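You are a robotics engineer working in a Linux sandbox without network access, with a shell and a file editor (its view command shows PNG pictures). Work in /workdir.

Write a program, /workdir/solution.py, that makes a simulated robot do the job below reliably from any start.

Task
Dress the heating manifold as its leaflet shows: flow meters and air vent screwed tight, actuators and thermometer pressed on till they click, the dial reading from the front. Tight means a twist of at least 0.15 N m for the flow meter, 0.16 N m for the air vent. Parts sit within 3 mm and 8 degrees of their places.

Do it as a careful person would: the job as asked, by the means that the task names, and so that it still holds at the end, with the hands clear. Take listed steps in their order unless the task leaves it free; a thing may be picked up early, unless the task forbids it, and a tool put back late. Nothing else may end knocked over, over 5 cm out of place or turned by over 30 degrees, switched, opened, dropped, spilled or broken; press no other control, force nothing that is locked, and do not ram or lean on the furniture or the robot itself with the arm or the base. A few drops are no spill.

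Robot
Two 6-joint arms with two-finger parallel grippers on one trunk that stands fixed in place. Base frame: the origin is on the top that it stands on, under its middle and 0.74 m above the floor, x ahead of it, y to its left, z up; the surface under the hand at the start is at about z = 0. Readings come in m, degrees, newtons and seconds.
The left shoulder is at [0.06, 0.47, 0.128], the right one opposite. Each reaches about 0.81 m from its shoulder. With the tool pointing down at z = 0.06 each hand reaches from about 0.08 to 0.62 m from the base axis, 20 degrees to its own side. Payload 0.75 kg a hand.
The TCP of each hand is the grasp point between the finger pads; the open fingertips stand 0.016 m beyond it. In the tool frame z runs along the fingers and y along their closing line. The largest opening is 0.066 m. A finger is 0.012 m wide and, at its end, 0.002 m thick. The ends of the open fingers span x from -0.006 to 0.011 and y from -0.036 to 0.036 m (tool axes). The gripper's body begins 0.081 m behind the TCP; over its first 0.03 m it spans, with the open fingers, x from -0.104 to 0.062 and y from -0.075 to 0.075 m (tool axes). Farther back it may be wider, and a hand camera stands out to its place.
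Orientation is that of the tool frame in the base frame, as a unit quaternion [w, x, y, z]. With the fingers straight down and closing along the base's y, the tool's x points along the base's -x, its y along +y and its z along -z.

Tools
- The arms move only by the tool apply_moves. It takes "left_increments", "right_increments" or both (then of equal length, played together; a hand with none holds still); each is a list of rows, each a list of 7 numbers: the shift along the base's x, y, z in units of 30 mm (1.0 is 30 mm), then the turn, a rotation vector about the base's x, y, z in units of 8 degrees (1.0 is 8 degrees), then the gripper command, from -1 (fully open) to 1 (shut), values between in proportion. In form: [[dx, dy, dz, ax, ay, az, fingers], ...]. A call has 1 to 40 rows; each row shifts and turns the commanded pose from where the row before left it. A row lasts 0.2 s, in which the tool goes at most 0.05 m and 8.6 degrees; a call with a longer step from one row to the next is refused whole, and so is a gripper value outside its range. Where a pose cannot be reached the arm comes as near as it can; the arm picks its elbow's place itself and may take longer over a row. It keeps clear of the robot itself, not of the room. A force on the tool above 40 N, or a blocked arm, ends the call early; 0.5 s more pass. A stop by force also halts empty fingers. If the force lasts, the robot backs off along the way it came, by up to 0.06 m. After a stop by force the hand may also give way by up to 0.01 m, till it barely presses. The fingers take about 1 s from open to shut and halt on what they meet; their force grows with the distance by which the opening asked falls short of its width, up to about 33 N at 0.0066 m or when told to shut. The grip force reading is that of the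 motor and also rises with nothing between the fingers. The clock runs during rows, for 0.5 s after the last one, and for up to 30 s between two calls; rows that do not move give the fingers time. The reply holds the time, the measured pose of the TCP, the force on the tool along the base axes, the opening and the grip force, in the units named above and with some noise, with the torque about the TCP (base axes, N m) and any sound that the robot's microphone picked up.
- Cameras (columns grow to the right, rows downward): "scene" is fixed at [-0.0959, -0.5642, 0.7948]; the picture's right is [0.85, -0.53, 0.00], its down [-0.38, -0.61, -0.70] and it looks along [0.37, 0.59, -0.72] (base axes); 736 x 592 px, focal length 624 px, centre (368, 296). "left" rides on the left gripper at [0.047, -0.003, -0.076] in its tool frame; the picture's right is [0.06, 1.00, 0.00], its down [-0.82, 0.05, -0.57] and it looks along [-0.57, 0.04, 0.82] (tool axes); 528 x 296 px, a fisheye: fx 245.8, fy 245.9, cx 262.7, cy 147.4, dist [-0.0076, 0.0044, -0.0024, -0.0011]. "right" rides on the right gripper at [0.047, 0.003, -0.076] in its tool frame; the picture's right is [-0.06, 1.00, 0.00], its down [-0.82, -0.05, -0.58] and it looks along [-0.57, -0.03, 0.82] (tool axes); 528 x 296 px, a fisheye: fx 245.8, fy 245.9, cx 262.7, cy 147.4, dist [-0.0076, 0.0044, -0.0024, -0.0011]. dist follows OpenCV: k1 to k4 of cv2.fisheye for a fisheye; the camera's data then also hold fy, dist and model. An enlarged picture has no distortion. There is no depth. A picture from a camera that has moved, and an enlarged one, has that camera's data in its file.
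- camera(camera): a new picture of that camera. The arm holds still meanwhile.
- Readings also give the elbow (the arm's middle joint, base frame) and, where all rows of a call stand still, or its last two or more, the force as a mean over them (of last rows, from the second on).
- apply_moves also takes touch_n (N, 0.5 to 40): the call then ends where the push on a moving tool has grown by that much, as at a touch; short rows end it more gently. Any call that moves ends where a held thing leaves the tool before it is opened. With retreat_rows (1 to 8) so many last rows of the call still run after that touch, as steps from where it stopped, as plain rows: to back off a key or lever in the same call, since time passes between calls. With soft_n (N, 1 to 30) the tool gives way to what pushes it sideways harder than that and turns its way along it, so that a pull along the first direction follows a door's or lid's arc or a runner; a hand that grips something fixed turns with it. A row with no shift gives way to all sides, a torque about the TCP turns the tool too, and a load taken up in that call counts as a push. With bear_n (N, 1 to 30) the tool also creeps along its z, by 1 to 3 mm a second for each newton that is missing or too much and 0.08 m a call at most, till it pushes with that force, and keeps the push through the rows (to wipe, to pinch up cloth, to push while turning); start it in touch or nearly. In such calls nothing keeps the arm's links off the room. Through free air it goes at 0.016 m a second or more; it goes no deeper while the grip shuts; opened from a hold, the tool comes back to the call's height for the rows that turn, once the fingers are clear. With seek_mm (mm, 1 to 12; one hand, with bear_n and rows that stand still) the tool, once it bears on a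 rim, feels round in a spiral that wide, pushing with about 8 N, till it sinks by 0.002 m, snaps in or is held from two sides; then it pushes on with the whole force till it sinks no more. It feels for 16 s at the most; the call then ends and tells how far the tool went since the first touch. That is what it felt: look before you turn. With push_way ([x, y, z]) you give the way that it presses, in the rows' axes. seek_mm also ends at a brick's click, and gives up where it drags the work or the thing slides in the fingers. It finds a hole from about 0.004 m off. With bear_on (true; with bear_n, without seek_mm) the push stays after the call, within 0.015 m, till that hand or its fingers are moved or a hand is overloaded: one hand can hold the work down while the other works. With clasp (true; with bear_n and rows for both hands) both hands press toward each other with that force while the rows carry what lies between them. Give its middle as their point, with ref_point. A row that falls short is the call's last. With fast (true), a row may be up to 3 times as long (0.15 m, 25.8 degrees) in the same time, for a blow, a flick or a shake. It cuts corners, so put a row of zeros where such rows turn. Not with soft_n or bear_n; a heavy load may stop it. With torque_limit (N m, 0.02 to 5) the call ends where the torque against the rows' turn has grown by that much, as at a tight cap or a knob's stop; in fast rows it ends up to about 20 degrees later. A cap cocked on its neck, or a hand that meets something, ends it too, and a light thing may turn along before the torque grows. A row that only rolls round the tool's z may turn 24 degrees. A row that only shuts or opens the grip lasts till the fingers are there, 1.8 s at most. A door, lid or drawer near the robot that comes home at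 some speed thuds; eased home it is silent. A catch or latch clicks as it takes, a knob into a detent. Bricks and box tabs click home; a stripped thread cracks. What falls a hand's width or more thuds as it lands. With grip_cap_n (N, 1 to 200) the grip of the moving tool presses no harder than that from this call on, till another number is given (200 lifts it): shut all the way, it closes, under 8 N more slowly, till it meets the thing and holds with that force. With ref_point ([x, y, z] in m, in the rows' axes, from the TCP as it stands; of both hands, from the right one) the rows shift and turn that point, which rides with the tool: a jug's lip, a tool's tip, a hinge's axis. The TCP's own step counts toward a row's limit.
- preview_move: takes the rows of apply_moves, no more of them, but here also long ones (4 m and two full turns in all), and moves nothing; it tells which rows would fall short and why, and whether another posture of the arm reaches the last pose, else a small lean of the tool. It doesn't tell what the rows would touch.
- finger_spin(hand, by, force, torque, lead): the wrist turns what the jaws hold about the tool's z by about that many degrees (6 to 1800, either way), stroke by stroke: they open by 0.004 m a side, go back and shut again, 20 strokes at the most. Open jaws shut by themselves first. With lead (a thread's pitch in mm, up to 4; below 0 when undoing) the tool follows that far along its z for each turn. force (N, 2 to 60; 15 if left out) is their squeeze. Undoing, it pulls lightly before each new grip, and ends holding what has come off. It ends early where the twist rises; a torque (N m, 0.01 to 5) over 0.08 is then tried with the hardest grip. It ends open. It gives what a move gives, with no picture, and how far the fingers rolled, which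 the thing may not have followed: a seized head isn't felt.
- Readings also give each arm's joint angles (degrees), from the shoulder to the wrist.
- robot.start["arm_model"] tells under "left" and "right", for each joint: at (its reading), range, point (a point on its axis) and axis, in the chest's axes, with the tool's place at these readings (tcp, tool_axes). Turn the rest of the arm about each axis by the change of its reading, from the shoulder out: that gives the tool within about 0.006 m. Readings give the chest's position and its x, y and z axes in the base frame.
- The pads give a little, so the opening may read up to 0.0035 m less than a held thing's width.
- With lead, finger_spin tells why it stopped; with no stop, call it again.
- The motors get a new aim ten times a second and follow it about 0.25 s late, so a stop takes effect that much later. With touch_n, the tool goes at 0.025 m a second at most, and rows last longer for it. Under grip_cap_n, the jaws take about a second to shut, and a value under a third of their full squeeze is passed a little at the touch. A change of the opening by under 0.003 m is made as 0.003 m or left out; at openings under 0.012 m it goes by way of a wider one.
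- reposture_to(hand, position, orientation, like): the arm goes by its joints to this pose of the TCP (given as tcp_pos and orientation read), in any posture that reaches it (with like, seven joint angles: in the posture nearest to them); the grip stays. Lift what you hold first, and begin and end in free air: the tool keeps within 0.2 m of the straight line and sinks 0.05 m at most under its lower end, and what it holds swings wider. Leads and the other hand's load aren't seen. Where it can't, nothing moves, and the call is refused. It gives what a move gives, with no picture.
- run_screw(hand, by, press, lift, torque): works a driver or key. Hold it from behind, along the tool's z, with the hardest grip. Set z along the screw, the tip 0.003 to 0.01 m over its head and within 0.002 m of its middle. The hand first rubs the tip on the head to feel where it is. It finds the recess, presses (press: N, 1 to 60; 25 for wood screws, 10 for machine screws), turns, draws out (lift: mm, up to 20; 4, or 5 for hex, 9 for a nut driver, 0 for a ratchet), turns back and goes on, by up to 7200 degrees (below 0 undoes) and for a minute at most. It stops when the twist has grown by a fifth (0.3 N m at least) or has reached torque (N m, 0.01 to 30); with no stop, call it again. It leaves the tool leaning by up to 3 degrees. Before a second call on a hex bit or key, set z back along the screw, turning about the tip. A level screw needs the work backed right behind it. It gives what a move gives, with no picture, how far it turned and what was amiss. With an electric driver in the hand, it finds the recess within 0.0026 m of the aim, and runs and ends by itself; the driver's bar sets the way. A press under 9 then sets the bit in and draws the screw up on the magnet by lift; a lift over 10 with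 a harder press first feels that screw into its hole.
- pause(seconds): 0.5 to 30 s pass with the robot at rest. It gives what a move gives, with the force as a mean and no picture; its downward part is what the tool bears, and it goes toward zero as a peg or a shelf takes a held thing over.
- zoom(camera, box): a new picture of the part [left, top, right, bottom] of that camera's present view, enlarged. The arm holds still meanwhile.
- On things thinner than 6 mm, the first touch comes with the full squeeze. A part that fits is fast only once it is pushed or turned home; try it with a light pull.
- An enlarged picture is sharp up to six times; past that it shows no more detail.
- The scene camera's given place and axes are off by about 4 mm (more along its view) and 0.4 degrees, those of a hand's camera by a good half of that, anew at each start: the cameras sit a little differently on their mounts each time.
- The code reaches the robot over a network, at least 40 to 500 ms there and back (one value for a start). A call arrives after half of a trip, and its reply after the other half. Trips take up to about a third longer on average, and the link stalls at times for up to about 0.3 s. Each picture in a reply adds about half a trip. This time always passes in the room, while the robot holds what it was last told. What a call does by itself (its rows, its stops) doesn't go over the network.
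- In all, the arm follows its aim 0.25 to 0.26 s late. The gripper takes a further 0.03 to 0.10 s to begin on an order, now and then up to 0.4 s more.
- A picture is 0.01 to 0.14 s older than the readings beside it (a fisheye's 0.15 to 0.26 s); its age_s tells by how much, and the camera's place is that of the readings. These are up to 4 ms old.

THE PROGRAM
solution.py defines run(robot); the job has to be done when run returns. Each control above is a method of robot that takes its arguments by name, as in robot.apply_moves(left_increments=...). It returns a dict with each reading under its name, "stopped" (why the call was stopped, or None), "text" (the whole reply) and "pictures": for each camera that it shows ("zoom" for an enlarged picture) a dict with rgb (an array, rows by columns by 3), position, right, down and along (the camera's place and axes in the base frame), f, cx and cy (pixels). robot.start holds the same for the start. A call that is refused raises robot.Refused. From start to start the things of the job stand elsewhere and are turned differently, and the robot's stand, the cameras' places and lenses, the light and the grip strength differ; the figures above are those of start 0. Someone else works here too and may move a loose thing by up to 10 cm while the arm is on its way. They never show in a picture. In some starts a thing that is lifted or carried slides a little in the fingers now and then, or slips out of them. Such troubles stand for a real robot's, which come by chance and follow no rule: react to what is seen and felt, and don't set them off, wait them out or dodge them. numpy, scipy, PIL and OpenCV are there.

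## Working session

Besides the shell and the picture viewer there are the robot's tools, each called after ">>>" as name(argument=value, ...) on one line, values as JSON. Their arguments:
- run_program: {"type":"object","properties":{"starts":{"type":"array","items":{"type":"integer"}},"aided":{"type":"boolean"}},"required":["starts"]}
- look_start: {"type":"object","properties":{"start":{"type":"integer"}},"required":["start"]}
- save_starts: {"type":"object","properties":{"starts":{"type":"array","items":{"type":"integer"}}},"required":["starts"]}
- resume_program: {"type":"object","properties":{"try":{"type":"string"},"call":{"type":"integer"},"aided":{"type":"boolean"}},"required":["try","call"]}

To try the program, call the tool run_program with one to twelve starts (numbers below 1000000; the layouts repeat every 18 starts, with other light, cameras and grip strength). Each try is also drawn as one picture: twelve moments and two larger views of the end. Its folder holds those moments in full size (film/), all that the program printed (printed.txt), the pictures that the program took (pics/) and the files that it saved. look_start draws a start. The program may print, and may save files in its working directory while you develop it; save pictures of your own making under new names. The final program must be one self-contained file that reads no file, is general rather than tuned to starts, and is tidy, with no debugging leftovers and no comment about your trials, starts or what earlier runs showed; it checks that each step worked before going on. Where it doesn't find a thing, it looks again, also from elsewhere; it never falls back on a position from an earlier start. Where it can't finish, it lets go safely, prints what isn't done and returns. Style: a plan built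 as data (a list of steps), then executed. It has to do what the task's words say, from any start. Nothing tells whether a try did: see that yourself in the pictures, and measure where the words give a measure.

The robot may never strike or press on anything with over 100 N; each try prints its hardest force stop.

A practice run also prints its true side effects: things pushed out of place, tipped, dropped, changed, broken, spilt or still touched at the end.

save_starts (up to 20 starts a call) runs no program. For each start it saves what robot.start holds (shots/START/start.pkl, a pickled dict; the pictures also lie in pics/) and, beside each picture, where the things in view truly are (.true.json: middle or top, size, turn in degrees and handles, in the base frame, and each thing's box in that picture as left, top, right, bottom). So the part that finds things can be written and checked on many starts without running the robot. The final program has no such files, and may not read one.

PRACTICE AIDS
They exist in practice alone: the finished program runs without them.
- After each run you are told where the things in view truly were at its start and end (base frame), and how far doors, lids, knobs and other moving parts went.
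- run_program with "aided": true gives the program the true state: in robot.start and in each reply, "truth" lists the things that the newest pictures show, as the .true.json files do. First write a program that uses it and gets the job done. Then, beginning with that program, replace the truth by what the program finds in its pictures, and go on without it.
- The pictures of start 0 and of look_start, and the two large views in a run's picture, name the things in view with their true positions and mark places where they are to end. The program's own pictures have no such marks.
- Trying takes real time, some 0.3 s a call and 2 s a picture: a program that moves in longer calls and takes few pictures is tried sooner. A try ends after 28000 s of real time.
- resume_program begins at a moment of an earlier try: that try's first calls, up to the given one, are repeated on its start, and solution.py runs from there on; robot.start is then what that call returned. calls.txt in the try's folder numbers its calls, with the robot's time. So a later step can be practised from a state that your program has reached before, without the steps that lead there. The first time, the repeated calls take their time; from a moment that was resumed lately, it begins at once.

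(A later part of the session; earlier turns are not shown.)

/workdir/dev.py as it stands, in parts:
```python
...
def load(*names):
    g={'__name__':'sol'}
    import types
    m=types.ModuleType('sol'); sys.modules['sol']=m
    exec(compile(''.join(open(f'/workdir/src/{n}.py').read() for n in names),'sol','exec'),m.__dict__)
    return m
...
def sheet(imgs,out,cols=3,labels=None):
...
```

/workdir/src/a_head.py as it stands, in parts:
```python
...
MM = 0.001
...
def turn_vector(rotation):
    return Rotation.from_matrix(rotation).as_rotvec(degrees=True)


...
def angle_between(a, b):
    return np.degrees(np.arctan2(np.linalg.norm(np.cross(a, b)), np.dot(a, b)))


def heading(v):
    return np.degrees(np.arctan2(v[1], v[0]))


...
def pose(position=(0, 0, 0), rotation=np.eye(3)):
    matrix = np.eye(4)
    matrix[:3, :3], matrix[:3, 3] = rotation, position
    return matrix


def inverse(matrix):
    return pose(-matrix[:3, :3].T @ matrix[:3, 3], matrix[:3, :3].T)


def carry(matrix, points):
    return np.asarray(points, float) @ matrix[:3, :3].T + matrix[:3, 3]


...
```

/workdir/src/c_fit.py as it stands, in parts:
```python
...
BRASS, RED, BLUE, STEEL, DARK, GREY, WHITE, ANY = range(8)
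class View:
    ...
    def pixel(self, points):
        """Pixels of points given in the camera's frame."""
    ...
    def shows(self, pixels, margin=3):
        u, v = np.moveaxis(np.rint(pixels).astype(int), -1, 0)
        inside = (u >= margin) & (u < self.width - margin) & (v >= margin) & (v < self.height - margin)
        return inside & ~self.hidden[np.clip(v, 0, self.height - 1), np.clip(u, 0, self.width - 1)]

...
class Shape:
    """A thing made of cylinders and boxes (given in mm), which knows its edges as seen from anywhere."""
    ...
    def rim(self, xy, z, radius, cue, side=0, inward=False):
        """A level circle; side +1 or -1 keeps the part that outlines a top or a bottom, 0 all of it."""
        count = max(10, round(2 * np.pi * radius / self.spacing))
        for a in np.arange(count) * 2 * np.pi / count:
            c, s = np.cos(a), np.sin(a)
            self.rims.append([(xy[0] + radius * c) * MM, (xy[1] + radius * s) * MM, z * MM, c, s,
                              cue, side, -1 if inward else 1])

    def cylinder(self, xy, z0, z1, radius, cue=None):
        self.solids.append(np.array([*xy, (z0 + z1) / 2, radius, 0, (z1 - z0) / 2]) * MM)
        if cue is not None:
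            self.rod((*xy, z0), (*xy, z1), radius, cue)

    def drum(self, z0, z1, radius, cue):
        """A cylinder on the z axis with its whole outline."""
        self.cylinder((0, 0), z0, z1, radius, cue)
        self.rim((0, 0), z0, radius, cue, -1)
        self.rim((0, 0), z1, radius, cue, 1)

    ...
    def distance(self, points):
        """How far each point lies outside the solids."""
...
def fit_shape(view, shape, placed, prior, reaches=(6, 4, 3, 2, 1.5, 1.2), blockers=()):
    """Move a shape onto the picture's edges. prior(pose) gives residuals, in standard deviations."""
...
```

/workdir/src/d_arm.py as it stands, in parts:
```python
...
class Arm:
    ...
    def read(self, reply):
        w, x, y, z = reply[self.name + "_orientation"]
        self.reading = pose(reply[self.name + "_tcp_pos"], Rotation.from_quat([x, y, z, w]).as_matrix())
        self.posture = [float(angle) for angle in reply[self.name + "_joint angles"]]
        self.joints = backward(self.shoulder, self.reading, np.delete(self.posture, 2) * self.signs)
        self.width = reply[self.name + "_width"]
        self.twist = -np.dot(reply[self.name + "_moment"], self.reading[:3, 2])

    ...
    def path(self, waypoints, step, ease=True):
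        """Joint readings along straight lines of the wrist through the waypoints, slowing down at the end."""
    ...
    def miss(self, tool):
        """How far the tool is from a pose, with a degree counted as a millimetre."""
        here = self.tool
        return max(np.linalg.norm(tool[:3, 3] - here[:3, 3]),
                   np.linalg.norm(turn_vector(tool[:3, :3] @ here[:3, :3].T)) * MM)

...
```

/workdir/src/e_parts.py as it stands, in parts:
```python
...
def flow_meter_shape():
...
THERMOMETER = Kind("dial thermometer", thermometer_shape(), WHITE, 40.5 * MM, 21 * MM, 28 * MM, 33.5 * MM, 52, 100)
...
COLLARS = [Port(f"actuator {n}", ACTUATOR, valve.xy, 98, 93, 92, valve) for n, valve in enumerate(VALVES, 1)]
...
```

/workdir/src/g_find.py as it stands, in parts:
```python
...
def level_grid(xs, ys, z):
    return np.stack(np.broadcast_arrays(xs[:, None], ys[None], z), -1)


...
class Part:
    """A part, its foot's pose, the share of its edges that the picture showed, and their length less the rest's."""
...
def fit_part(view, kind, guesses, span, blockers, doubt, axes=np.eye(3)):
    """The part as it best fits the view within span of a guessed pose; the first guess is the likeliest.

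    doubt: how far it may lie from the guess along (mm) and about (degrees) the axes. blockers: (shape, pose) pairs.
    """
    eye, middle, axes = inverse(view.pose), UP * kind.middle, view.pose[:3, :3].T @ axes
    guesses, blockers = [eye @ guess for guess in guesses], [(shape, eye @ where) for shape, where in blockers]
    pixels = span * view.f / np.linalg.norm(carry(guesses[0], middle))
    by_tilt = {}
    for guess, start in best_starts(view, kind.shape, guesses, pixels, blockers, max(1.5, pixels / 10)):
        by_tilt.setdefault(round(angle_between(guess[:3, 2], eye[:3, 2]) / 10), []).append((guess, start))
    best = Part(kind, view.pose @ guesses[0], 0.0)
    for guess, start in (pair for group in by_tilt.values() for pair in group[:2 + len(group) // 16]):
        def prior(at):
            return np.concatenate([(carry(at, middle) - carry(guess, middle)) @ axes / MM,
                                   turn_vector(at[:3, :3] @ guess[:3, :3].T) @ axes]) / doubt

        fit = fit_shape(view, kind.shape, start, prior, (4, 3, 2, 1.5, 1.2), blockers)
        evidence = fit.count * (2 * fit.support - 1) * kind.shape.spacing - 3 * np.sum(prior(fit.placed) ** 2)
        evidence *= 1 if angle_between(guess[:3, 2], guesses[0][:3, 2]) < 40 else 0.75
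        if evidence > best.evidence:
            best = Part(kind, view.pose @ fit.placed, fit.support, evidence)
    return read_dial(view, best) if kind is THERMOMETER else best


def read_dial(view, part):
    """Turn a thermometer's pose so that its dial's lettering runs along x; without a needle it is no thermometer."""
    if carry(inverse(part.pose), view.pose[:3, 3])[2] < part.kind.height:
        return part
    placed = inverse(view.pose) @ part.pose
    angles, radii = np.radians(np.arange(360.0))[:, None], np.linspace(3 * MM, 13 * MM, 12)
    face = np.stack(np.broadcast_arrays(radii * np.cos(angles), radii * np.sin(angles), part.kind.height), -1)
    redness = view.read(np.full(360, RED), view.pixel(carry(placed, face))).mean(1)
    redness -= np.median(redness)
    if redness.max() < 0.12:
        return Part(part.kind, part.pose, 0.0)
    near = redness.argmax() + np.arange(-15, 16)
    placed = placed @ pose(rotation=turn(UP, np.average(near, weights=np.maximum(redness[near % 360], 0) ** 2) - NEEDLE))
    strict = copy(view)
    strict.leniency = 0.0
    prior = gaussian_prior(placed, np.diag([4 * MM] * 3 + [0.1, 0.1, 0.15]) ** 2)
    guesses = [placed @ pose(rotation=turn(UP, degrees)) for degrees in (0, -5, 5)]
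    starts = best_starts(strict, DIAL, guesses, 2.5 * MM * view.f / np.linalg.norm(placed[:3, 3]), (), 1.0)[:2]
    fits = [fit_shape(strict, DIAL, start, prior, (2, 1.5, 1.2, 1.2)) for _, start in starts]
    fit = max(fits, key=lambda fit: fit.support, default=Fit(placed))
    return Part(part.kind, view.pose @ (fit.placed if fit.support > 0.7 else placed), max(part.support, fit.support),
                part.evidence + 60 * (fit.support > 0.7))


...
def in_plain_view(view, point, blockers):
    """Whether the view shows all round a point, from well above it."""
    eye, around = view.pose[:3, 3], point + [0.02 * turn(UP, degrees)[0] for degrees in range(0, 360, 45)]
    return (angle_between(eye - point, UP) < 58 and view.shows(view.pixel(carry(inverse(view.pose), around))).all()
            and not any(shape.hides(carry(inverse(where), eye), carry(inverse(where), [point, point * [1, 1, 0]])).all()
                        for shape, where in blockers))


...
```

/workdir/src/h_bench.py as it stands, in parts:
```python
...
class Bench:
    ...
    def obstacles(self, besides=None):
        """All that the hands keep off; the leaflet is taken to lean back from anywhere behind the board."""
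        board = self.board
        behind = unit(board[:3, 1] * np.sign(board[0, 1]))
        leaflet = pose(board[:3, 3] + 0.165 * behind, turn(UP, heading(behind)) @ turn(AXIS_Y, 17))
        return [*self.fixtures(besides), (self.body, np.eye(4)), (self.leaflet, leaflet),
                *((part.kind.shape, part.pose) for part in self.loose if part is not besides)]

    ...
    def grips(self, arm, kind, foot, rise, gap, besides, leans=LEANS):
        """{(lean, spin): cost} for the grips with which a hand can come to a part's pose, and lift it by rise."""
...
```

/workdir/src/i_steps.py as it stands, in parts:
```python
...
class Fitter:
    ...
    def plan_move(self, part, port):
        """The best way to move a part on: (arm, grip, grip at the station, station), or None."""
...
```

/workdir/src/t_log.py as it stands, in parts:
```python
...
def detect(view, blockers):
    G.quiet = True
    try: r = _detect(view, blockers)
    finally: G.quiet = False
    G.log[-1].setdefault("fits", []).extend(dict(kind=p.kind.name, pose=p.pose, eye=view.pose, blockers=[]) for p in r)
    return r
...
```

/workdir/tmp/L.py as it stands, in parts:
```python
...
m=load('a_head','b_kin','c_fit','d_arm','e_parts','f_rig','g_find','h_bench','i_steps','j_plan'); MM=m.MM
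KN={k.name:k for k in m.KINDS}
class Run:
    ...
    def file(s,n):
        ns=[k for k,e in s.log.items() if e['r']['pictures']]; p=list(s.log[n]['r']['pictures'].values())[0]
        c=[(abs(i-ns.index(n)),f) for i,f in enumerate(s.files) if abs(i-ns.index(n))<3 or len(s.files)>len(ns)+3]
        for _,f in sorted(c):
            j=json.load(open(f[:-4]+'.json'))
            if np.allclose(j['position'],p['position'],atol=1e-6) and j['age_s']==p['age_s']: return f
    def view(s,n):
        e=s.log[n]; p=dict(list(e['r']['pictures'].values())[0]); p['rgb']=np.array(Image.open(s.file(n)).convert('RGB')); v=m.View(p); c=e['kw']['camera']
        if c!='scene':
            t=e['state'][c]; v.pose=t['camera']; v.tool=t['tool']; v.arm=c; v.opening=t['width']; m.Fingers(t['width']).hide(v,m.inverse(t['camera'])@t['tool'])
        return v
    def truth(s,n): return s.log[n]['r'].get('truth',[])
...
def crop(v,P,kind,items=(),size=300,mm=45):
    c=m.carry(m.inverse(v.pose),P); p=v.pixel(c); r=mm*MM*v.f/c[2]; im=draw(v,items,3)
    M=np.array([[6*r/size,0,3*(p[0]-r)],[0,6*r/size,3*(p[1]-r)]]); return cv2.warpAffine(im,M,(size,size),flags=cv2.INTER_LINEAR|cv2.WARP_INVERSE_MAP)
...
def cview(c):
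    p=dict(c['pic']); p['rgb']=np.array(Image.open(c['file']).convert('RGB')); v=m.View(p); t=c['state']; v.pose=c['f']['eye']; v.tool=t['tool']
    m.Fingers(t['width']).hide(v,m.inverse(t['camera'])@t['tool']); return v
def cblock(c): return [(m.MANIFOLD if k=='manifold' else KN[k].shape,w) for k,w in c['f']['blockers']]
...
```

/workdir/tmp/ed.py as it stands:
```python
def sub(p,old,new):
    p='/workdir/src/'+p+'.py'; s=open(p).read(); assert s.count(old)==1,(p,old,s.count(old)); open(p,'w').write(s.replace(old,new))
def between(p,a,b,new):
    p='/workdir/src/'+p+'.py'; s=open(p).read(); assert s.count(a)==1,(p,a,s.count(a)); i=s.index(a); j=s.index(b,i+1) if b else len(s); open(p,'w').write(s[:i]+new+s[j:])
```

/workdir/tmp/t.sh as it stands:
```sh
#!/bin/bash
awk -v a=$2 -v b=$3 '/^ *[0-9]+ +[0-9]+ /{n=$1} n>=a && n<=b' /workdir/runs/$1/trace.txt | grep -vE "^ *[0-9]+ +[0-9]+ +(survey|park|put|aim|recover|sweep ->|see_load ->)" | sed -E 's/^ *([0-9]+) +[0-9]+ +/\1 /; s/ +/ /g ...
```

```bash
cd /workdir/tmp && export OMP_NUM_THREADS=1; cat > slip.py <<'E'
from L import *
for d,n,k in (('027_start4',462,'actu'),('027_start5',158,'flow'),('027_start7',579,'actu'),('027_start10',428,'actu')):
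    R=Run(d); print(d)
    for i in range(n-3,n+3):
        e=R.log[i]; a='left' if e['state']['left']['tool'][2,3]<e['state']['right']['tool'][2,3] else 'right'; T=e['state'][a]['tool'][:3,3]
        ts=sorted([t for t in R.truth(i) if k in t['name']],key=lambda t:np.linalg.norm(t['centre']-T))[:1]
        print(' ',i,e['r'].get('time_s'),e['call'][:5],len(e['kw'].get(a+'_increments',[])),T*1000,'w %.1f'%(e['state'][a]['width']*1000),[(t['centre'],t['tilt']) for t in ts],(e['r'].get('stopped') or '')[:20])
print([t for t in R.truth(40)+R.truth(26)+R.truth(29) if 'flow' in t['name']][:1])
E
python3 slip.py; grep -h -A12 -i "side effect" ../runs/027_start5/*.txt | head -20; ls ../runs/027_start5
```

```text
027_start4
  459 1019.8 apply 8 [392.8 412.4  41.3] w 58.0 [([0.392, 0.406, 0.03], 91)] 
  460 1021.6 apply 2 [392.7 412.2  41.2] w 40.3 [([0.392, 0.405, 0.03], 91)] 
  461 1023.7 apply 7 [391.8 413.3  65.3] w 40.3 [([0.391, 0.406, 0.054], 91)] 
  462 1025.8 apply 33 [381.1 407.2 152.4] w 0.0 [([0.374, 0.26, 0.03], 91)] stopped in row 6 (le
  463 1026.8 repos 0 [381.3 407.2 152.5] w 0.0 [([0.374, 0.26, 0.03], 91)] 
  464 1027.7 repos 0 [381.3 407.2 152.5] w 0.0 [([0.374, 0.26, 0.03], 91)] 
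027_start5
  155 393.4 apply 6 [ 387.  -337.3   79.9] w 42.0 [([0.391, -0.337, 0.049], 0)] 
  156 396.0 apply 9 [ 386.9 -338.7   46.9] w 42.0 [([0.391, -0.337, 0.049], 0)] 
  157 397.6 apply 2 [ 387.  -338.7   46.5] w 24.5 [([0.391, -0.337, 0.049], 0)] 
  158 399.7 apply 7 [ 387.  -338.4   68.5] w 13.4 [([0.39, -0.337, 0.054], 0)] stopped in row 5 (ri
  159 400.7 repos 0 [ 387.  -338.4   68.5] w 13.4 [([0.39, -0.337, 0.054], 0)] 
  160 401.7 repos 0 [ 387.  -338.4   68.6] w 13.4 [([0.39, -0.337, 0.054], 0)] 
027_start7
  576 1357.2 apply 3 [382.7 277.6  49.4] w 58.1 [([0.385, 0.275, 0.036], 0)] 
  577 1358.6 apply 2 [382.6 277.7  49.3] w 40.7 [([0.385, 0.275, 0.036], 0)] 
  578 1360.6 apply 7 [381.5 279.   75.3] w 40.7 [([0.384, 0.276, 0.062], 0)] 
  579 1362.8 apply 17 [357.5 193.9 173.9] w 0.0 [([0.385, 0.2, 0.036], 0)] stopped in row 6 (le
  580 1363.6 repos 0 [357.  194.  173.8] w 0.0 [([0.385, 0.2, 0.036], 0)] 
  581 1364.3 repos 0 [357.  193.6 173.9] w 0.0 [([0.385, 0.2, 0.036], 0)] 
027_start10
  425 974.4 apply 7 [389.4  87.2  47.1] w 57.5 [([0.387, 0.087, 0.036], 0)] 
  426 976.0 apply 2 [389.5  85.7  47.5] w 40.5 [([0.387, 0.085, 0.036], 0)] 
  427 978.1 apply 7 [389.1  87.1  71. ] w 40.5 [([0.386, 0.087, 0.06], 0)] 
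  428 980.0 apply 14 [374.9  56.8 168.2] w 0.0 [([0.389, 0.095, 0.036], 0)] stopped in row 5 (le
  429 980.9 repos 0 [374.7  57.  168.3] w 0.0 [([0.389, 0.095, 0.036], 0)] 
  430 981.8 repos 0 [374.7  56.9 168.4] w 0.0 [([0.389, 0.095, 0.036], 0)] 
[{'name': 'flow meter', 'centre': [0.395, -0.343, 0.049], 'size': [0.026, 0.026, 0.069], 'yaw': -90.0, 'tilt': 0, 'foot_top_z': [0.014, 0.083]}]
calls.txt
film
film.png
log.pkl
pics
printed.txt
solution.py
trace.txt
```

```bash
cd /workdir/tmp && export OMP_NUM_THREADS=1; python3 - <<'E'
from ed import *
between('e_parts','def flow_meter_shape','def thermometer_shape','''def flow_meter_shape():
    shape = Shape(1.5)
    shape.cylinder((0, 0), 0, 15, 6.5)
    shape.drum(15.1, 31.5, 13.1, RED)
    shape.cylinder((0, 0), 31.5, 67, 7.5, ANY)
    shape.rim((0, 0), 33, 7.5, RED, -1, inward=True)
    shape.rim((0, 0), 67, 7.5, ANY, 1)
    for z, side in product(np.arange(39.3, 64, 6), (-1, 1)):
        shape.rim((0, 0), z + 0.23 * side, 7.6, DARK, -1, inward=side > 0)
    return shape


def vent_shape():
    shape = Shape(1.5)
    shape.cylinder((0, 0), 0, 21, 6.5)
    shape.drum(21, 52.5, 17, BRASS)
    shape.cylinder((0, 0), 52.5, 56.2, 15)
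    shape.rim((0, 0), 56.2, 15, ANY)
    shape.drum(56.2, 64.3, 4.35, GREY)
    return shape


def ring_shape():
    shape = Shape(1.5, bore=13.9)
    shape.drum(1, 8, 19.55, GREY)
    shape.cylinder((0, 0), 8, 15, 16.15)
    shape.rim((0, 0), 15, 16.15, WHITE, -1)
    shape.rim((0, 0), 15, 13.9, DARK, 1)
    shape.rim((0, 0), 15, 13.9, GREY, -1, inward=True)
    shape.rim((0, 0), 1, 13.9, GREY, 1, inward=True)
    return shape


def actuator_shape():
    shape = Shape(1.8)
    shape.drum(0, 45, 21.1, WHITE)
    shape.cylinder((0, 0), 45, 50, 18.05)
    shape.drum(50, 53, 7.9, BLUE)
    for z, radius in ((0, 16.8), (13.7, 21.15), (19.6, 21.15), (50, 18.05)):
        shape.rim((0, 0), z, radius, ANY)
    return shape


''')
E
for s in 3 5 6 7 16 17; do grep -h "no actuator" ../runs/027_start$s/printed.txt | sort | uniq -c | tr '\n' ' '; echo; done; ./t.sh 027_start6 505 549 | cut -c1-130 | head -50
```

```text
      3 set in the actuator 1: there is no actuator that a hand can take       2 set in the actuator 2: there is no actuator that a hand can take 
      1 set in the actuator 1: there is no actuator that a hand can take 
      3 set in the actuator 1: there is no actuator that a hand can take       1 set in the actuator 2: there is no actuator that a hand can take 
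      1 set in the actuator 2: there is no actuator that a hand can take       1 set in the actuator 3: there is no actuator that a hand can take 
      2 set in the actuator 1: there is no actuator that a hand can take       3 set in the actuator 2: there is no actuator that a hand can take 
      1 set in the actuator 1: there is no actuator that a hand can take 
506 lower -> True off [-0.3 0.6 2. ] F [6.7 -16.8 16.4]
506 push_home 
507 !! heard: snap
511 learn -> sup 0.78 n 190 err [3.2 0.5 0. ] 0.4
511 fit <actuator [311.8 -104.6 127. ] tilt 2 sup 0.80 ev 274 err [2.8 0.4 -1. ] tt 0> moved [-0.3 0.5 -1.4]
511 see_mounted -> actuator 2 z -0.4 above seat, spin -14.9
511 ===== done real 129 s cpu 22 s
511 ===== press home the actuator 2
511 ===== done real 0 s cpu 0 s
511 ===== set in the actuator 1
514 observe -> 
519 observe -> 
 <ring [522.9 -154.9 19.4] tilt 47 sup 0.77 ev 60 err [154.5 -59.9 -80.9] tt 0>
522 observe -> 
525 observe -> 
529 observe -> 
 <actuator [386.3 296.2 26.7] tilt 91 sup 0.86 ev 241 err [6.3 9.2 -3.3] tt 90>
533 observe -> 
538 observe -> 
541 observe -> 
 <ring [517.8 -32.8 19.1] tilt 40 sup 0.75 ev 72 err [149.5 62.2 -81.2] tt 0>
544 observe -> 
 <actuator [385.3 285.5 31.5] tilt 91 sup 0.79 ev 197 err [5.3 -1.5 1.5] tt 90>
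547 observe -> 
549 ===== FAILED real 130 s cpu 36 s
549 ===== set in the thermometer
```

```bash
cd /workdir/tmp && export OMP_NUM_THREADS=1; cat >> L.py <<'E'
def thaw(R,n):
    import io
    k=max(x for x in R.L['snaps'] if x<=n); done,data=R.L['snaps'][k]
    d={x.name+"#k":x for x in m.KINDS}; d.update({p.name+"#p":p for p in (*m.BOSSES,m.END_BOSS,*m.VALVES,*m.COLLARS,m.POCKET)})
    d.update({a:v for a,v in vars(m).items() if isinstance(v,type)}); d['robot']=None
    class U(pickle.Unpickler):
        def persistent_load(s,key): return d[key]
    f=U(io.BytesIO(data)).load()
    for a in f.rig.arms: a.errors=f.rig.state[f.rig.slots[a]]
    return f
def topview(f,extra=(),S=500,title=''):
    xs,ys=np.arange(.66,-.05,-1/S),np.arange(.6,-.6,-1/S); im=np.full((len(xs),len(ys),3),235,np.uint8); g=m.level_grid(xs,ys,0).reshape(-1,3)
    def paint(shape,w,z,col): im.reshape(-1,3)[shape.distance(m.carry(m.inverse(w),g+[0,0,z]))<0]=col
    paint(m.BOARD,f.bench.board,.005,(220,190,140))
    for z,col in((.0137,(190,190,190)),(.03,(120,120,200)),(.07,(200,150,0)),(.11,(200,0,0))):
        for s,w in f.bench.obstacles()+list(extra): paint(s,w,z,col)
    return im
E
cat > d1.py <<'E'
from L import *
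ims=[];lab=[]
for d,n in (('027_start3',481),('027_start5',440),('027_start6',549),('027_start7',600),('027_start16',564),('027_start17',560)):
    R=Run(d); f=thaw(R,n); ims.append(topview(f,S=370)); lab.append(d)
    for p in f.bench.loose:
        if p.kind is m.ACTUATOR:
            t={a.name:f.bench.grips(a,p.kind,p.pose,25*MM,m.APPROACH_GAP,p) for a in f.rig.arms}
            print(d,p.middle*1000,'tilt %.0f head %.0f'%(p.tilt,m.heading(p.pose[:3,2])),{a:sorted({l for l,_ in v}) for a,v in t.items()},bool(f.plan_move(p,m.COLLARS[0])))
sheet(ims,'o.png',3,lab)
E
python3 d1.py
```

```text
027_start5 [364.  242.   33.5] tilt 90 head 81 {'left': [-135, -120, -105, -90, -75, -60, -48, -40, 40, 48, 60, 75, 90, 105, 120, 135], 'right': []} True
027_start7 [385.9 276.3  34.6] tilt 2 head 128 {'left': [-48, -40, -32, -24, -16, -8, 0, 8, 16, 24, 32, 40, 48], 'right': []} True
027_start7 [369.6 389.8  28.3] tilt 91 head 79 {'left': [-135, -120, -105, -90, -75, -60, -48, -40, 40, 48, 60, 75, 90, 105, 120, 135], 'right': []} True
027_start17 [376.2 213.4  27.4] tilt 92 head 51 {'left': [-90, -75, -60, -48, -40, 48, 60, 75, 90, 105], 'right': []} True
027_start17 [389.4 406.5  30.5] tilt 91 head 91 {'left': [-120, -105, -90, -75, -60, -48, -40, 40, 48, 60, 75, 90, 105, 120, 135], 'right': []} True
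```

View /workdir/tmp/o.png

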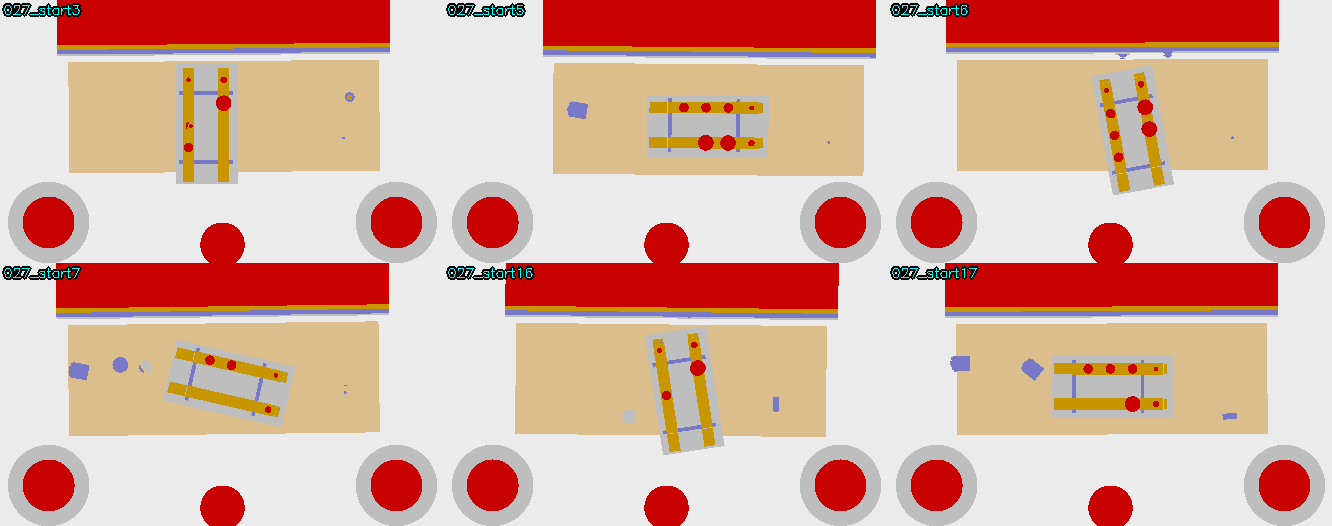

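```bash
cd /workdir/tmp && export OMP_NUM_THREADS=1; cat > d2.py <<'E'
from L import *
ims=[];lab=[]
for d,a,b in (('027_start6',511,549),('027_start3',436,530),('027_start16',530,587),('027_start5',400,440),('027_start7',600,643),('027_start17',540,615)):
    R=Run(d)
    for n in range(a,b+1):
        e=R.log[n]
        if e['call']!='zoom' or any('guesses' in f for f in e.get('fits',[])): continue
        v=R.view(n)
        for t in R.truth(n):
            if t['name']=='actuator' and t['centre'][2]<.05 and m.in_plain_view(v,np.array(t['centre']),[]) and not any(np.linalg.norm(m.carry(f['pose'],m.UP*.027)-t['centre'])<.02 for f in e.get('fits',[])):
                ims.append(crop(v,t['centre'],None,[],220,70)); lab.append(f'{d[9:]} {n}')
print(len(ims)); k=max(1,len(ims)//18); sheet(ims[::k][:18],'o.png',6,lab[::k][:18])
E
python3 d2.py
```

```text
29
```

View /workdir/tmp/o.png

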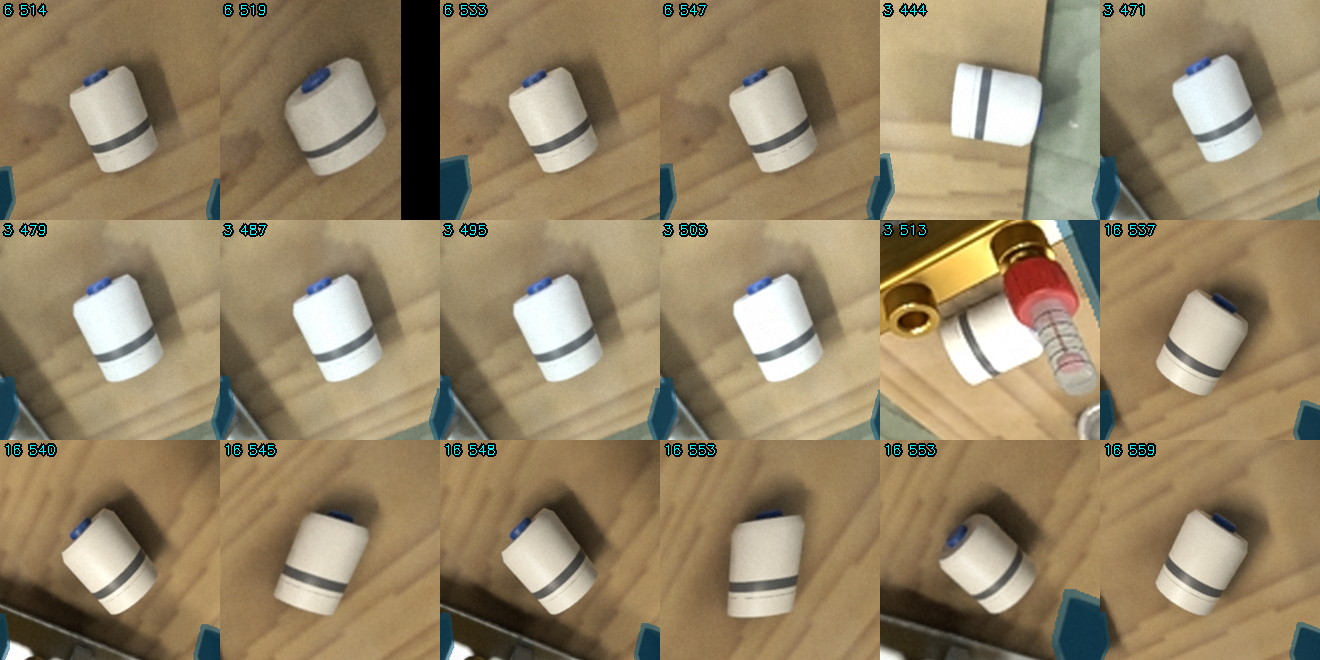

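```bash
cd /workdir/tmp && export OMP_NUM_THREADS=1; python3 - <<'E'
from ed import *
between('g_find','    best = Part(kind, view.pose @ guesses[0], 0.0)','def read_dial','''    parts = [Part(kind, view.pose @ guesses[0], 0.0)]
    for guess, start in (pair for group in by_tilt.values() for pair in group[:2 + len(group) // 16]):
        def prior(at):
            return np.concatenate([(carry(at, middle) - carry(guess, middle)) @ axes / MM,
                                   turn_vector(at[:3, :3] @ guess[:3, :3].T) @ axes]) / doubt

        fit = fit_shape(view, kind.shape, start, prior, (4, 3, 2, 1.5, 1.2), blockers)
        evidence = fit.count * (2 * fit.support - 1) * kind.shape.spacing - 3 * np.sum(prior(fit.placed) ** 2)
        evidence *= 1 if angle_between(guess[:3, 2], guesses[0][:3, 2]) < 40 else 0.75
        part = Part(kind, view.pose @ fit.placed, fit.support, evidence)
        parts.append(read_dial(view, part) if kind is THERMOMETER and fit.support > 0.35 else part)
    return max(parts, key=lambda part: part.evidence)


''')
sub('g_find','part.evidence + 60 * (fit.support > 0.7))','part.evidence + 150 * (fit.support > 0.7))')
E
cat > dcases.py <<'E'
from L import *
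out=[]
for d in [os.path.basename(p) for p in sorted(glob.glob('/workdir/runs/'+sys.argv[1]+'_*'))]:
    R=Run(d); obs=[int(l.split()[0]) for l in open(R.dir+'/trace.txt') if 'observe ->' in l]; last=None
    for n in obs:
        e=R.log[n]; t=e['state'][e['kw']['camera']]; M=e['manifold']; T=R.truth(n)
        # mounted parts as blockers, from truth
        bl=[('manifold',M)]+[(q['name'],m.pose([*q['centre'][:2],q['centre'][2]-KN[q['name']].height/2])) for q in T if q['name'] in KN and q['centre'][2]>.095]
        if any(np.linalg.norm(c['state']['camera'][:3,3]-t['camera'][:3,3])<.02 and abs(c['n']-n)<40 for c in out if c['d']==d): continue
        out.append(dict(d=d,n=n,f=dict(eye=t['camera'],blockers=bl),truth=T,file=R.file(n),pic=list(e['r']['pictures'].values())[0],state=t))
pickle.dump(out,open(f'dcases{sys.argv[1]}.pkl','wb')); print(len(out))
E
python3 dcases.py 027
cat > dev1.py <<'E'
from L import *
from multiprocessing import Pool
C=sum((pickle.load(open(f'dcases{r}.pkl','rb')) for r in sys.argv[1].split(',')),[])[::int(sys.argv[2]) if len(sys.argv)>2 else 1]
def one(i):
    c=C[i]; v=cview(c); bl=cblock(c); allp=[]; fr=m.fit_resting
    def spy(*a,**k): p=fr(*a,**k); allp.append(p); return p
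    m.fit_resting=spy; t=time.process_time(); found=m.detect(v,bl); t=time.process_time()-t; m.fit_resting=fr
    f=lambda p:(p.kind.name,p.pose,p.support,p.evidence)
    return i,[f(p) for p in found],[f(p) for p in allp],t,[m.in_plain_view(v,np.array(q['centre']),bl) for q in c['truth']]
res=Pool(2).map(one,range(len(C)),4); pickle.dump((C,res),open('dres.pkl','wb'))
E
cat > dev2.py <<'E'
from L import *
import collections
C,res=pickle.load(open('dres.pkl','rb')); hit=collections.defaultdict(list); miss=collections.defaultdict(list); fp=collections.defaultdict(list)
ctr=lambda p:m.carry(p[1],m.UP*KN[p[0]].height/2); tl=lambda p:m.angle_between(p[1][:3,2],m.UP); bad=[]
def same(p,t): return p[0]==t['name'] and np.linalg.norm(ctr(p)-t['centre'])<.02 and abs(tl(p)-t['tilt'])<20
for i,found,allp,t,plain in res:
    c=C[i]; tag=f"{c['d'][9:]}:{c['n']}"
    for q,pl in zip(c['truth'],plain):
        if q['name'] not in KN or q['centre'][2]>.095 or not pl: continue
        key=q['name'][-6:]+(' up' if q['tilt']<25 else ' lie'); h=[p for p in found if same(p,q)]
        if h: hit[key].append(h[0][3])
        else:
            h=[p for p in allp if same(p,q)]; near=[p for p in allp if p[0]==q['name'] and np.linalg.norm(ctr(p)-q['centre'])<.035]
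            miss[key].append(tag+('=%.0f'%max(p[3] for p in h) if h else '~' if near else '-')); bad.append((i,q['centre'],'miss'))
    for p in found:
        if not any(same(p,q) for q in c['truth']): fp[p[0][-6:]].append(tag+'=%.0f/%.0f'%(p[3],tl(p))); bad.append((i,ctr(p),'fp',p))
for k in sorted({*hit,*miss}): print(k,len(hit[k]),'ev',np.percentile(hit[k] or [0],[0,10,50]).round(),'miss',len(miss[k]),' '.join(miss[k][:14]))
for k in fp: print('FP',k,len(fp[k]),' '.join(fp[k][:16]))
print('time',np.mean([r[3] for r in res]),len(res))
if len(sys.argv)>1:
    ims=[];lab=[]
    sel=[b for b in bad if b[2]==sys.argv[1]]; sel=sel[::max(1,-(-len(sel)//24))]
    for b in sel:
        v=cview(C[b[0]]); ims.append(crop(v,b[1],None,[(KN[b[3][0]].shape,m.inverse(v.pose)@b[3][1])] if len(b)>3 else [],165,60)); lab.append(f"{C[b[0]]['d'][9:]}:{C[b[0]]['n']}")
    sheet(ims,'o.png',8,lab)
E
time python3 dev1.py 027; python3 dev2.py miss
```

```text
432
Still running in the background as job /tmp/bash_jobs.1000/dc499f04cefd (pid 6577).
```

```bash
cat /tmp/bash_jobs.1000/dc499f04cefd/stdout /tmp/bash_jobs.1000/dc499f04cefd/stderr
```

```text
432
 meter lie 0 ev [0. 0. 0.] miss 46 16:149- 16:152- 16:204- 16:208- 16:214- 16:218- 16:221- 16:224- 16:228- 16:231- 16:234- 16:237- 16:240- 16:243-
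 meter up 23 ev [ 91.  98. 109.] miss 118 0:23=40 0:29=73 0:29=41 0:33~ 0:43=86 0:43=15 0:94=64 0:149=67 1:23=49 1:26=55 1:29=34 1:29=24 1:29~ 1:33~
ometer lie 8 ev [142. 165. 181.] miss 6 16:211- 16:234~ 16:256- 16:279- 16:586- 17:439-
ometer up 77 ev [116. 148. 258.] miss 8 16:128- 17:71- 3:248=64 5:26- 5:466- 7:290- 7:303- 7:419-
r ring lie 19 ev [104. 126. 179.] miss 0 
r ring up 192 ev [ 57. 129. 203.] miss 8 1:271- 13:42- 16:286=41 16:439- 17:43- 17:77- 6:36- 7:36-
r vent lie 1 ev [113. 113. 113.] miss 5 0:253- 0:301- 0:387=1 0:437=36 0:459=47
r vent up 75 ev [144. 201. 239.] miss 13 0:23- 13:26- 16:23- 16:208- 16:276- 17:23- 3:23- 6:23- 7:23- 7:255- 7:294- 7:323- 7:371-
tuator lie 136 ev [179. 235. 279.] miss 49 0:36- 0:301- 10:23- 10:23- 10:33- 10:43- 13:36- 13:39- 13:39- 16:33- 16:33- 16:36- 16:208- 16:208=121
tuator up 134 ev [193. 297. 383.] miss 35 0:23- 0:36- 0:240- 0:250- 0:256- 0:298- 0:301- 0:308- 0:308- 1:23- 1:271- 10:311- 16:36- 16:221-
FP r ring 20 0:387=68/39 1:40=68/28 1:271=59/12 10:311=88/11 10:534=74/30 16:243=77/36 16:262=55/22 16:324=57/38 17:393=56/22 17:443=84/34 5:151=84/29 5:469=67/36 6:36=56/23 6:482=64/48 6:485=61/24 6:485=58/24
FP ometer 1 3:492=143/64
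time 3.559097508611109 432

real	13m3.771s
user	25m42.100s
sys	0m5.660s
```

View /workdir/tmp/o.png

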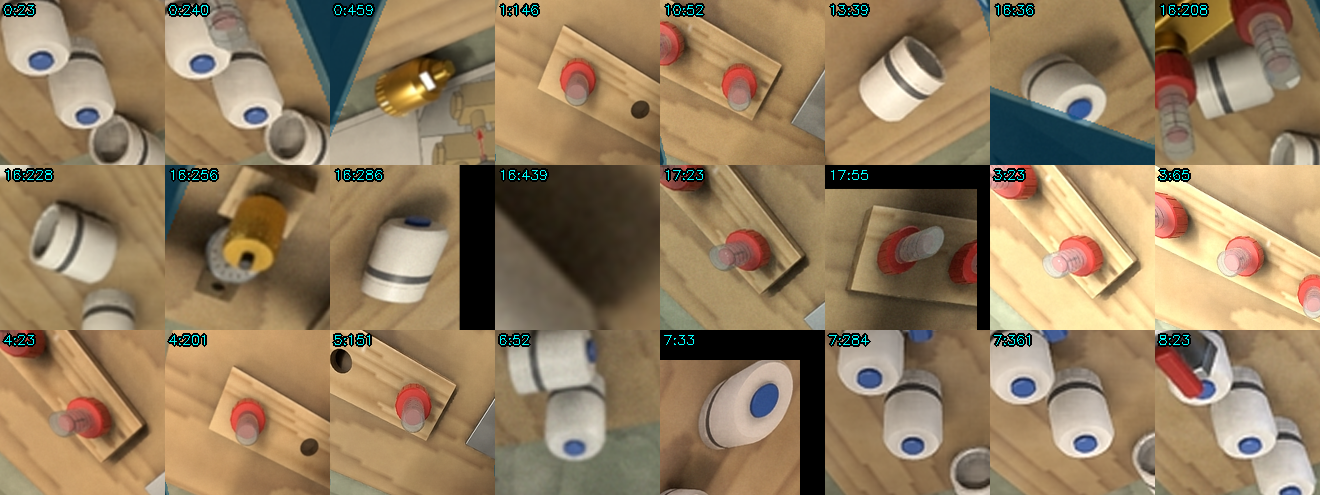

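```bash
cd /workdir/tmp && export OMP_NUM_THREADS=1; cat > prop.py <<'E'
from L import *
from multiprocessing import Pool
import collections
C=pickle.load(open('dcases027.pkl','rb'))[::2]
def places(view,kind,g0,g1,w,nms,step=2*MM):
    level,foot=kind.middle,m.BOARD_TOP
    grid=m.level_grid(np.arange(-0.12,0.62,step),np.arange(-0.72,0.72,step),foot+level)
    key=kind.name
    if key not in view.cache:
        pts=m.carry(m.inverse(view.pose),grid); px=view.pixel(pts); shown=view.shows(px)&(pts[...,2]>.01)
        ch=view.read(np.full(len(grid),kind.colour),px); view.cache[key]=(np.clip(ch-np.median(ch[shown]),-1.5,1.5)*shown,shown)
    chart,shown=view.cache[key]
    span=step*np.arange(-25,26); around=m.level_grid(span,span,level); gaps=kind.shape.distance(around.reshape(-1,3)).reshape(around.shape[:2])
    ins,out=gaps<0,(g0*MM<gaps)&(gaps<g1*MM); best=cv2.filter2D(chart,-1,ins/ins.sum()-w*out/out.sum())
    pk=np.argwhere((best>=cv2.dilate(best,np.ones((nms,nms),np.uint8)))&(best>.1))
    return sorted([(best[i,j],grid[i,j]) for i,j in pk],key=lambda p:-p[0])
VAR=[(2,10,1,17),(6,16,1,17),(2,10,.5,17),(6,16,.6,17),(10,22,.8,17),(6,16,.6,13)]
def one(i):
    c=C[i]; v=cview(c); v.cache={}; bl=cblock(c); out=[]
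    for kind in m.KINDS:
        ts=[q for q in c['truth'] if q['name']==kind.name and -.01<q['centre'][2]<.095 and m.in_plain_view(v,np.array(q['centre']),bl)]
        for var in VAR:
            P=[p for p in places(v,kind,*var)[:40] if m.in_plain_view(v,p[1],bl)]
            out.append((kind.name,var,'n',[p[0] for p in P]))
            for q in ts:
                d=[np.linalg.norm((p[1]-q['centre'])[:2]) for p in P] or [1]; k=int(np.argmin(d)); out.append((kind.name,var,'t',(P[k][0] if d[k]<.02 else 0,k,d[k])))
    return out
res=sum(Pool(2).map(one,range(len(C))),[])
for kind in m.KINDS:
    for var in VAR:
        T=np.array([r[3] for r in res if r[:3]==(kind.name,var,'t')]); N=[np.array(r[3]) for r in res if r[:3]==(kind.name,var,'n')]
        print(kind.name[-6:],var,len(T),'d<12 %.2f d<20 %.2f'%(np.mean(T[:,2]<.012),np.mean(T[:,2]<.02)),' | '.join('%.2f: %.2f n%.1f'%(th,np.mean((T[:,0]>th)&(T[:,1]<5)&(T[:,2]<.014)),np.mean([min(5,(x>th).sum()) for x in N])) for th in(.2,.35,.5,.7)))
E
python3 prop.py
```

```text
 meter (2, 10, 1, 17) 79 d<12 0.94 d<20 0.97 0.20: 0.96 n0.6 | 0.35: 0.96 n0.4 | 0.50: 0.90 n0.4 | 0.70: 0.14 n0.1
 meter (6, 16, 1, 17) 79 d<12 0.95 d<20 0.97 0.20: 0.96 n0.7 | 0.35: 0.96 n0.4 | 0.50: 0.91 n0.4 | 0.70: 0.33 n0.2
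 meter (2, 10, 0.5, 17) 79 d<12 0.95 d<20 0.97 0.20: 0.96 n0.8 | 0.35: 0.96 n0.5 | 0.50: 0.95 n0.4 | 0.70: 0.53 n0.3
 meter (6, 16, 0.6, 17) 79 d<12 0.95 d<20 0.97 0.20: 0.96 n0.9 | 0.35: 0.96 n0.5 | 0.50: 0.95 n0.4 | 0.70: 0.49 n0.3
 meter (10, 22, 0.8, 17) 79 d<12 0.95 d<20 0.97 0.20: 0.96 n0.9 | 0.35: 0.96 n0.5 | 0.50: 0.94 n0.4 | 0.70: 0.39 n0.2
 meter (6, 16, 0.6, 13) 79 d<12 0.95 d<20 0.97 0.20: 0.96 n0.9 | 0.35: 0.96 n0.5 | 0.50: 0.95 n0.4 | 0.70: 0.49 n0.3
r vent (2, 10, 1, 17) 46 d<12 0.67 d<20 0.91 0.20: 0.72 n0.8 | 0.35: 0.70 n0.2 | 0.50: 0.70 n0.2 | 0.70: 0.00 n0.0
r vent (6, 16, 1, 17) 46 d<12 0.67 d<20 0.87 0.20: 0.72 n1.0 | 0.35: 0.70 n0.3 | 0.50: 0.70 n0.2 | 0.70: 0.22 n0.0
r vent (2, 10, 0.5, 17) 46 d<12 0.70 d<20 0.91 0.20: 0.74 n0.5 | 0.35: 0.72 n0.2 | 0.50: 0.72 n0.2 | 0.70: 0.48 n0.1
r vent (6, 16, 0.6, 17) 46 d<12 0.67 d<20 0.87 0.20: 0.76 n0.7 | 0.35: 0.74 n0.3 | 0.50: 0.74 n0.2 | 0.70: 0.48 n0.1
r vent (10, 22, 0.8, 17) 46 d<12 0.74 d<20 0.87 0.20: 0.76 n0.9 | 0.35: 0.74 n0.3 | 0.50: 0.74 n0.2 | 0.70: 0.50 n0.1
r vent (6, 16, 0.6, 13) 46 d<12 0.67 d<20 0.87 0.20: 0.76 n0.7 | 0.35: 0.74 n0.3 | 0.50: 0.74 n0.2 | 0.70: 0.48 n0.1
r ring (2, 10, 1, 17) 106 d<12 0.96 d<20 0.99 0.20: 0.96 n5.0 | 0.35: 0.96 n3.8 | 0.50: 0.96 n2.9 | 0.70: 0.96 n1.7
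r ring (6, 16, 1, 17) 106 d<12 0.96 d<20 1.00 0.20: 0.94 n5.0 | 0.35: 0.94 n4.1 | 0.50: 0.94 n3.2 | 0.70: 0.94 n2.2
r ring (2, 10, 0.5, 17) 106 d<12 0.96 d<20 0.99 0.20: 0.97 n4.4 | 0.35: 0.97 n3.5 | 0.50: 0.97 n2.7 | 0.70: 0.97 n1.5
r ring (6, 16, 0.6, 17) 106 d<12 0.96 d<20 1.00 0.20: 0.98 n4.6 | 0.35: 0.98 n3.7 | 0.50: 0.98 n3.0 | 0.70: 0.98 n1.9
r ring (10, 22, 0.8, 17) 106 d<12 0.96 d<20 1.00 0.20: 0.97 n4.9 | 0.35: 0.97 n3.9 | 0.50: 0.97 n3.2 | 0.70: 0.97 n2.3
r ring (6, 16, 0.6, 13) 106 d<12 0.96 d<20 1.00 0.20: 0.98 n4.6 | 0.35: 0.98 n3.8 | 0.50: 0.98 n3.0 | 0.70: 0.98 n1.9
tuator (2, 10, 1, 17) 172 d<12 0.74 d<20 0.90 0.20: 0.63 n4.9 | 0.35: 0.63 n4.2 | 0.50: 0.63 n3.6 | 0.70: 0.62 n2.7
tuator (6, 16, 1, 17) 172 d<12 0.76 d<20 0.89 0.20: 0.72 n5.0 | 0.35: 0.72 n4.4 | 0.50: 0.72 n3.8 | 0.70: 0.72 n3.0
tuator (2, 10, 0.5, 17) 172 d<12 0.70 d<20 0.86 0.20: 0.71 n4.9 | 0.35: 0.71 n4.1 | 0.50: 0.71 n3.7 | 0.70: 0.71 n3.0
tuator (6, 16, 0.6, 17) 172 d<12 0.73 d<20 0.87 0.20: 0.73 n5.0 | 0.35: 0.73 n4.1 | 0.50: 0.73 n3.7 | 0.70: 0.73 n3.1
tuator (10, 22, 0.8, 17) 172 d<12 0.72 d<20 0.87 0.20: 0.74 n5.0 | 0.35: 0.74 n4.1 | 0.50: 0.74 n3.7 | 0.70: 0.74 n3.1
tuator (6, 16, 0.6, 13) 172 d<12 0.74 d<20 0.88 0.20: 0.74 n5.0 | 0.35: 0.74 n4.1 | 0.50: 0.74 n3.8 | 0.70: 0.74 n3.1
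ometer (2, 10, 1, 17) 49 d<12 0.88 d<20 0.94 0.20: 0.84 n4.9 | 0.35: 0.84 n4.3 | 0.50: 0.80 n3.6 | 0.70: 0.76 n2.7
ometer (6, 16, 1, 17) 49 d<12 0.78 d<20 0.92 0.20: 0.78 n5.0 | 0.35: 0.78 n4.4 | 0.50: 0.76 n3.8 | 0.70: 0.76 n3.0
ometer (2, 10, 0.5, 17) 49 d<12 0.82 d<20 0.90 0.20: 0.76 n4.9 | 0.35: 0.76 n4.1 | 0.50: 0.76 n3.7 | 0.70: 0.76 n3.0
ometer (6, 16, 0.6, 17) 49 d<12 0.76 d<20 0.90 0.20: 0.78 n4.9 | 0.35: 0.78 n4.0 | 0.50: 0.78 n3.8 | 0.70: 0.76 n3.1
ometer (10, 22, 0.8, 17) 49 d<12 0.69 d<20 0.88 0.20: 0.76 n4.9 | 0.35: 0.76 n4.1 | 0.50: 0.76 n3.7 | 0.70: 0.73 n3.2
ometer (6, 16, 0.6, 13) 49 d<12 0.76 d<20 0.90 0.20: 0.78 n4.9 | 0.35: 0.78 n4.1 | 0.50: 0.78 n3.8 | 0.70: 0.76 n3.1
```

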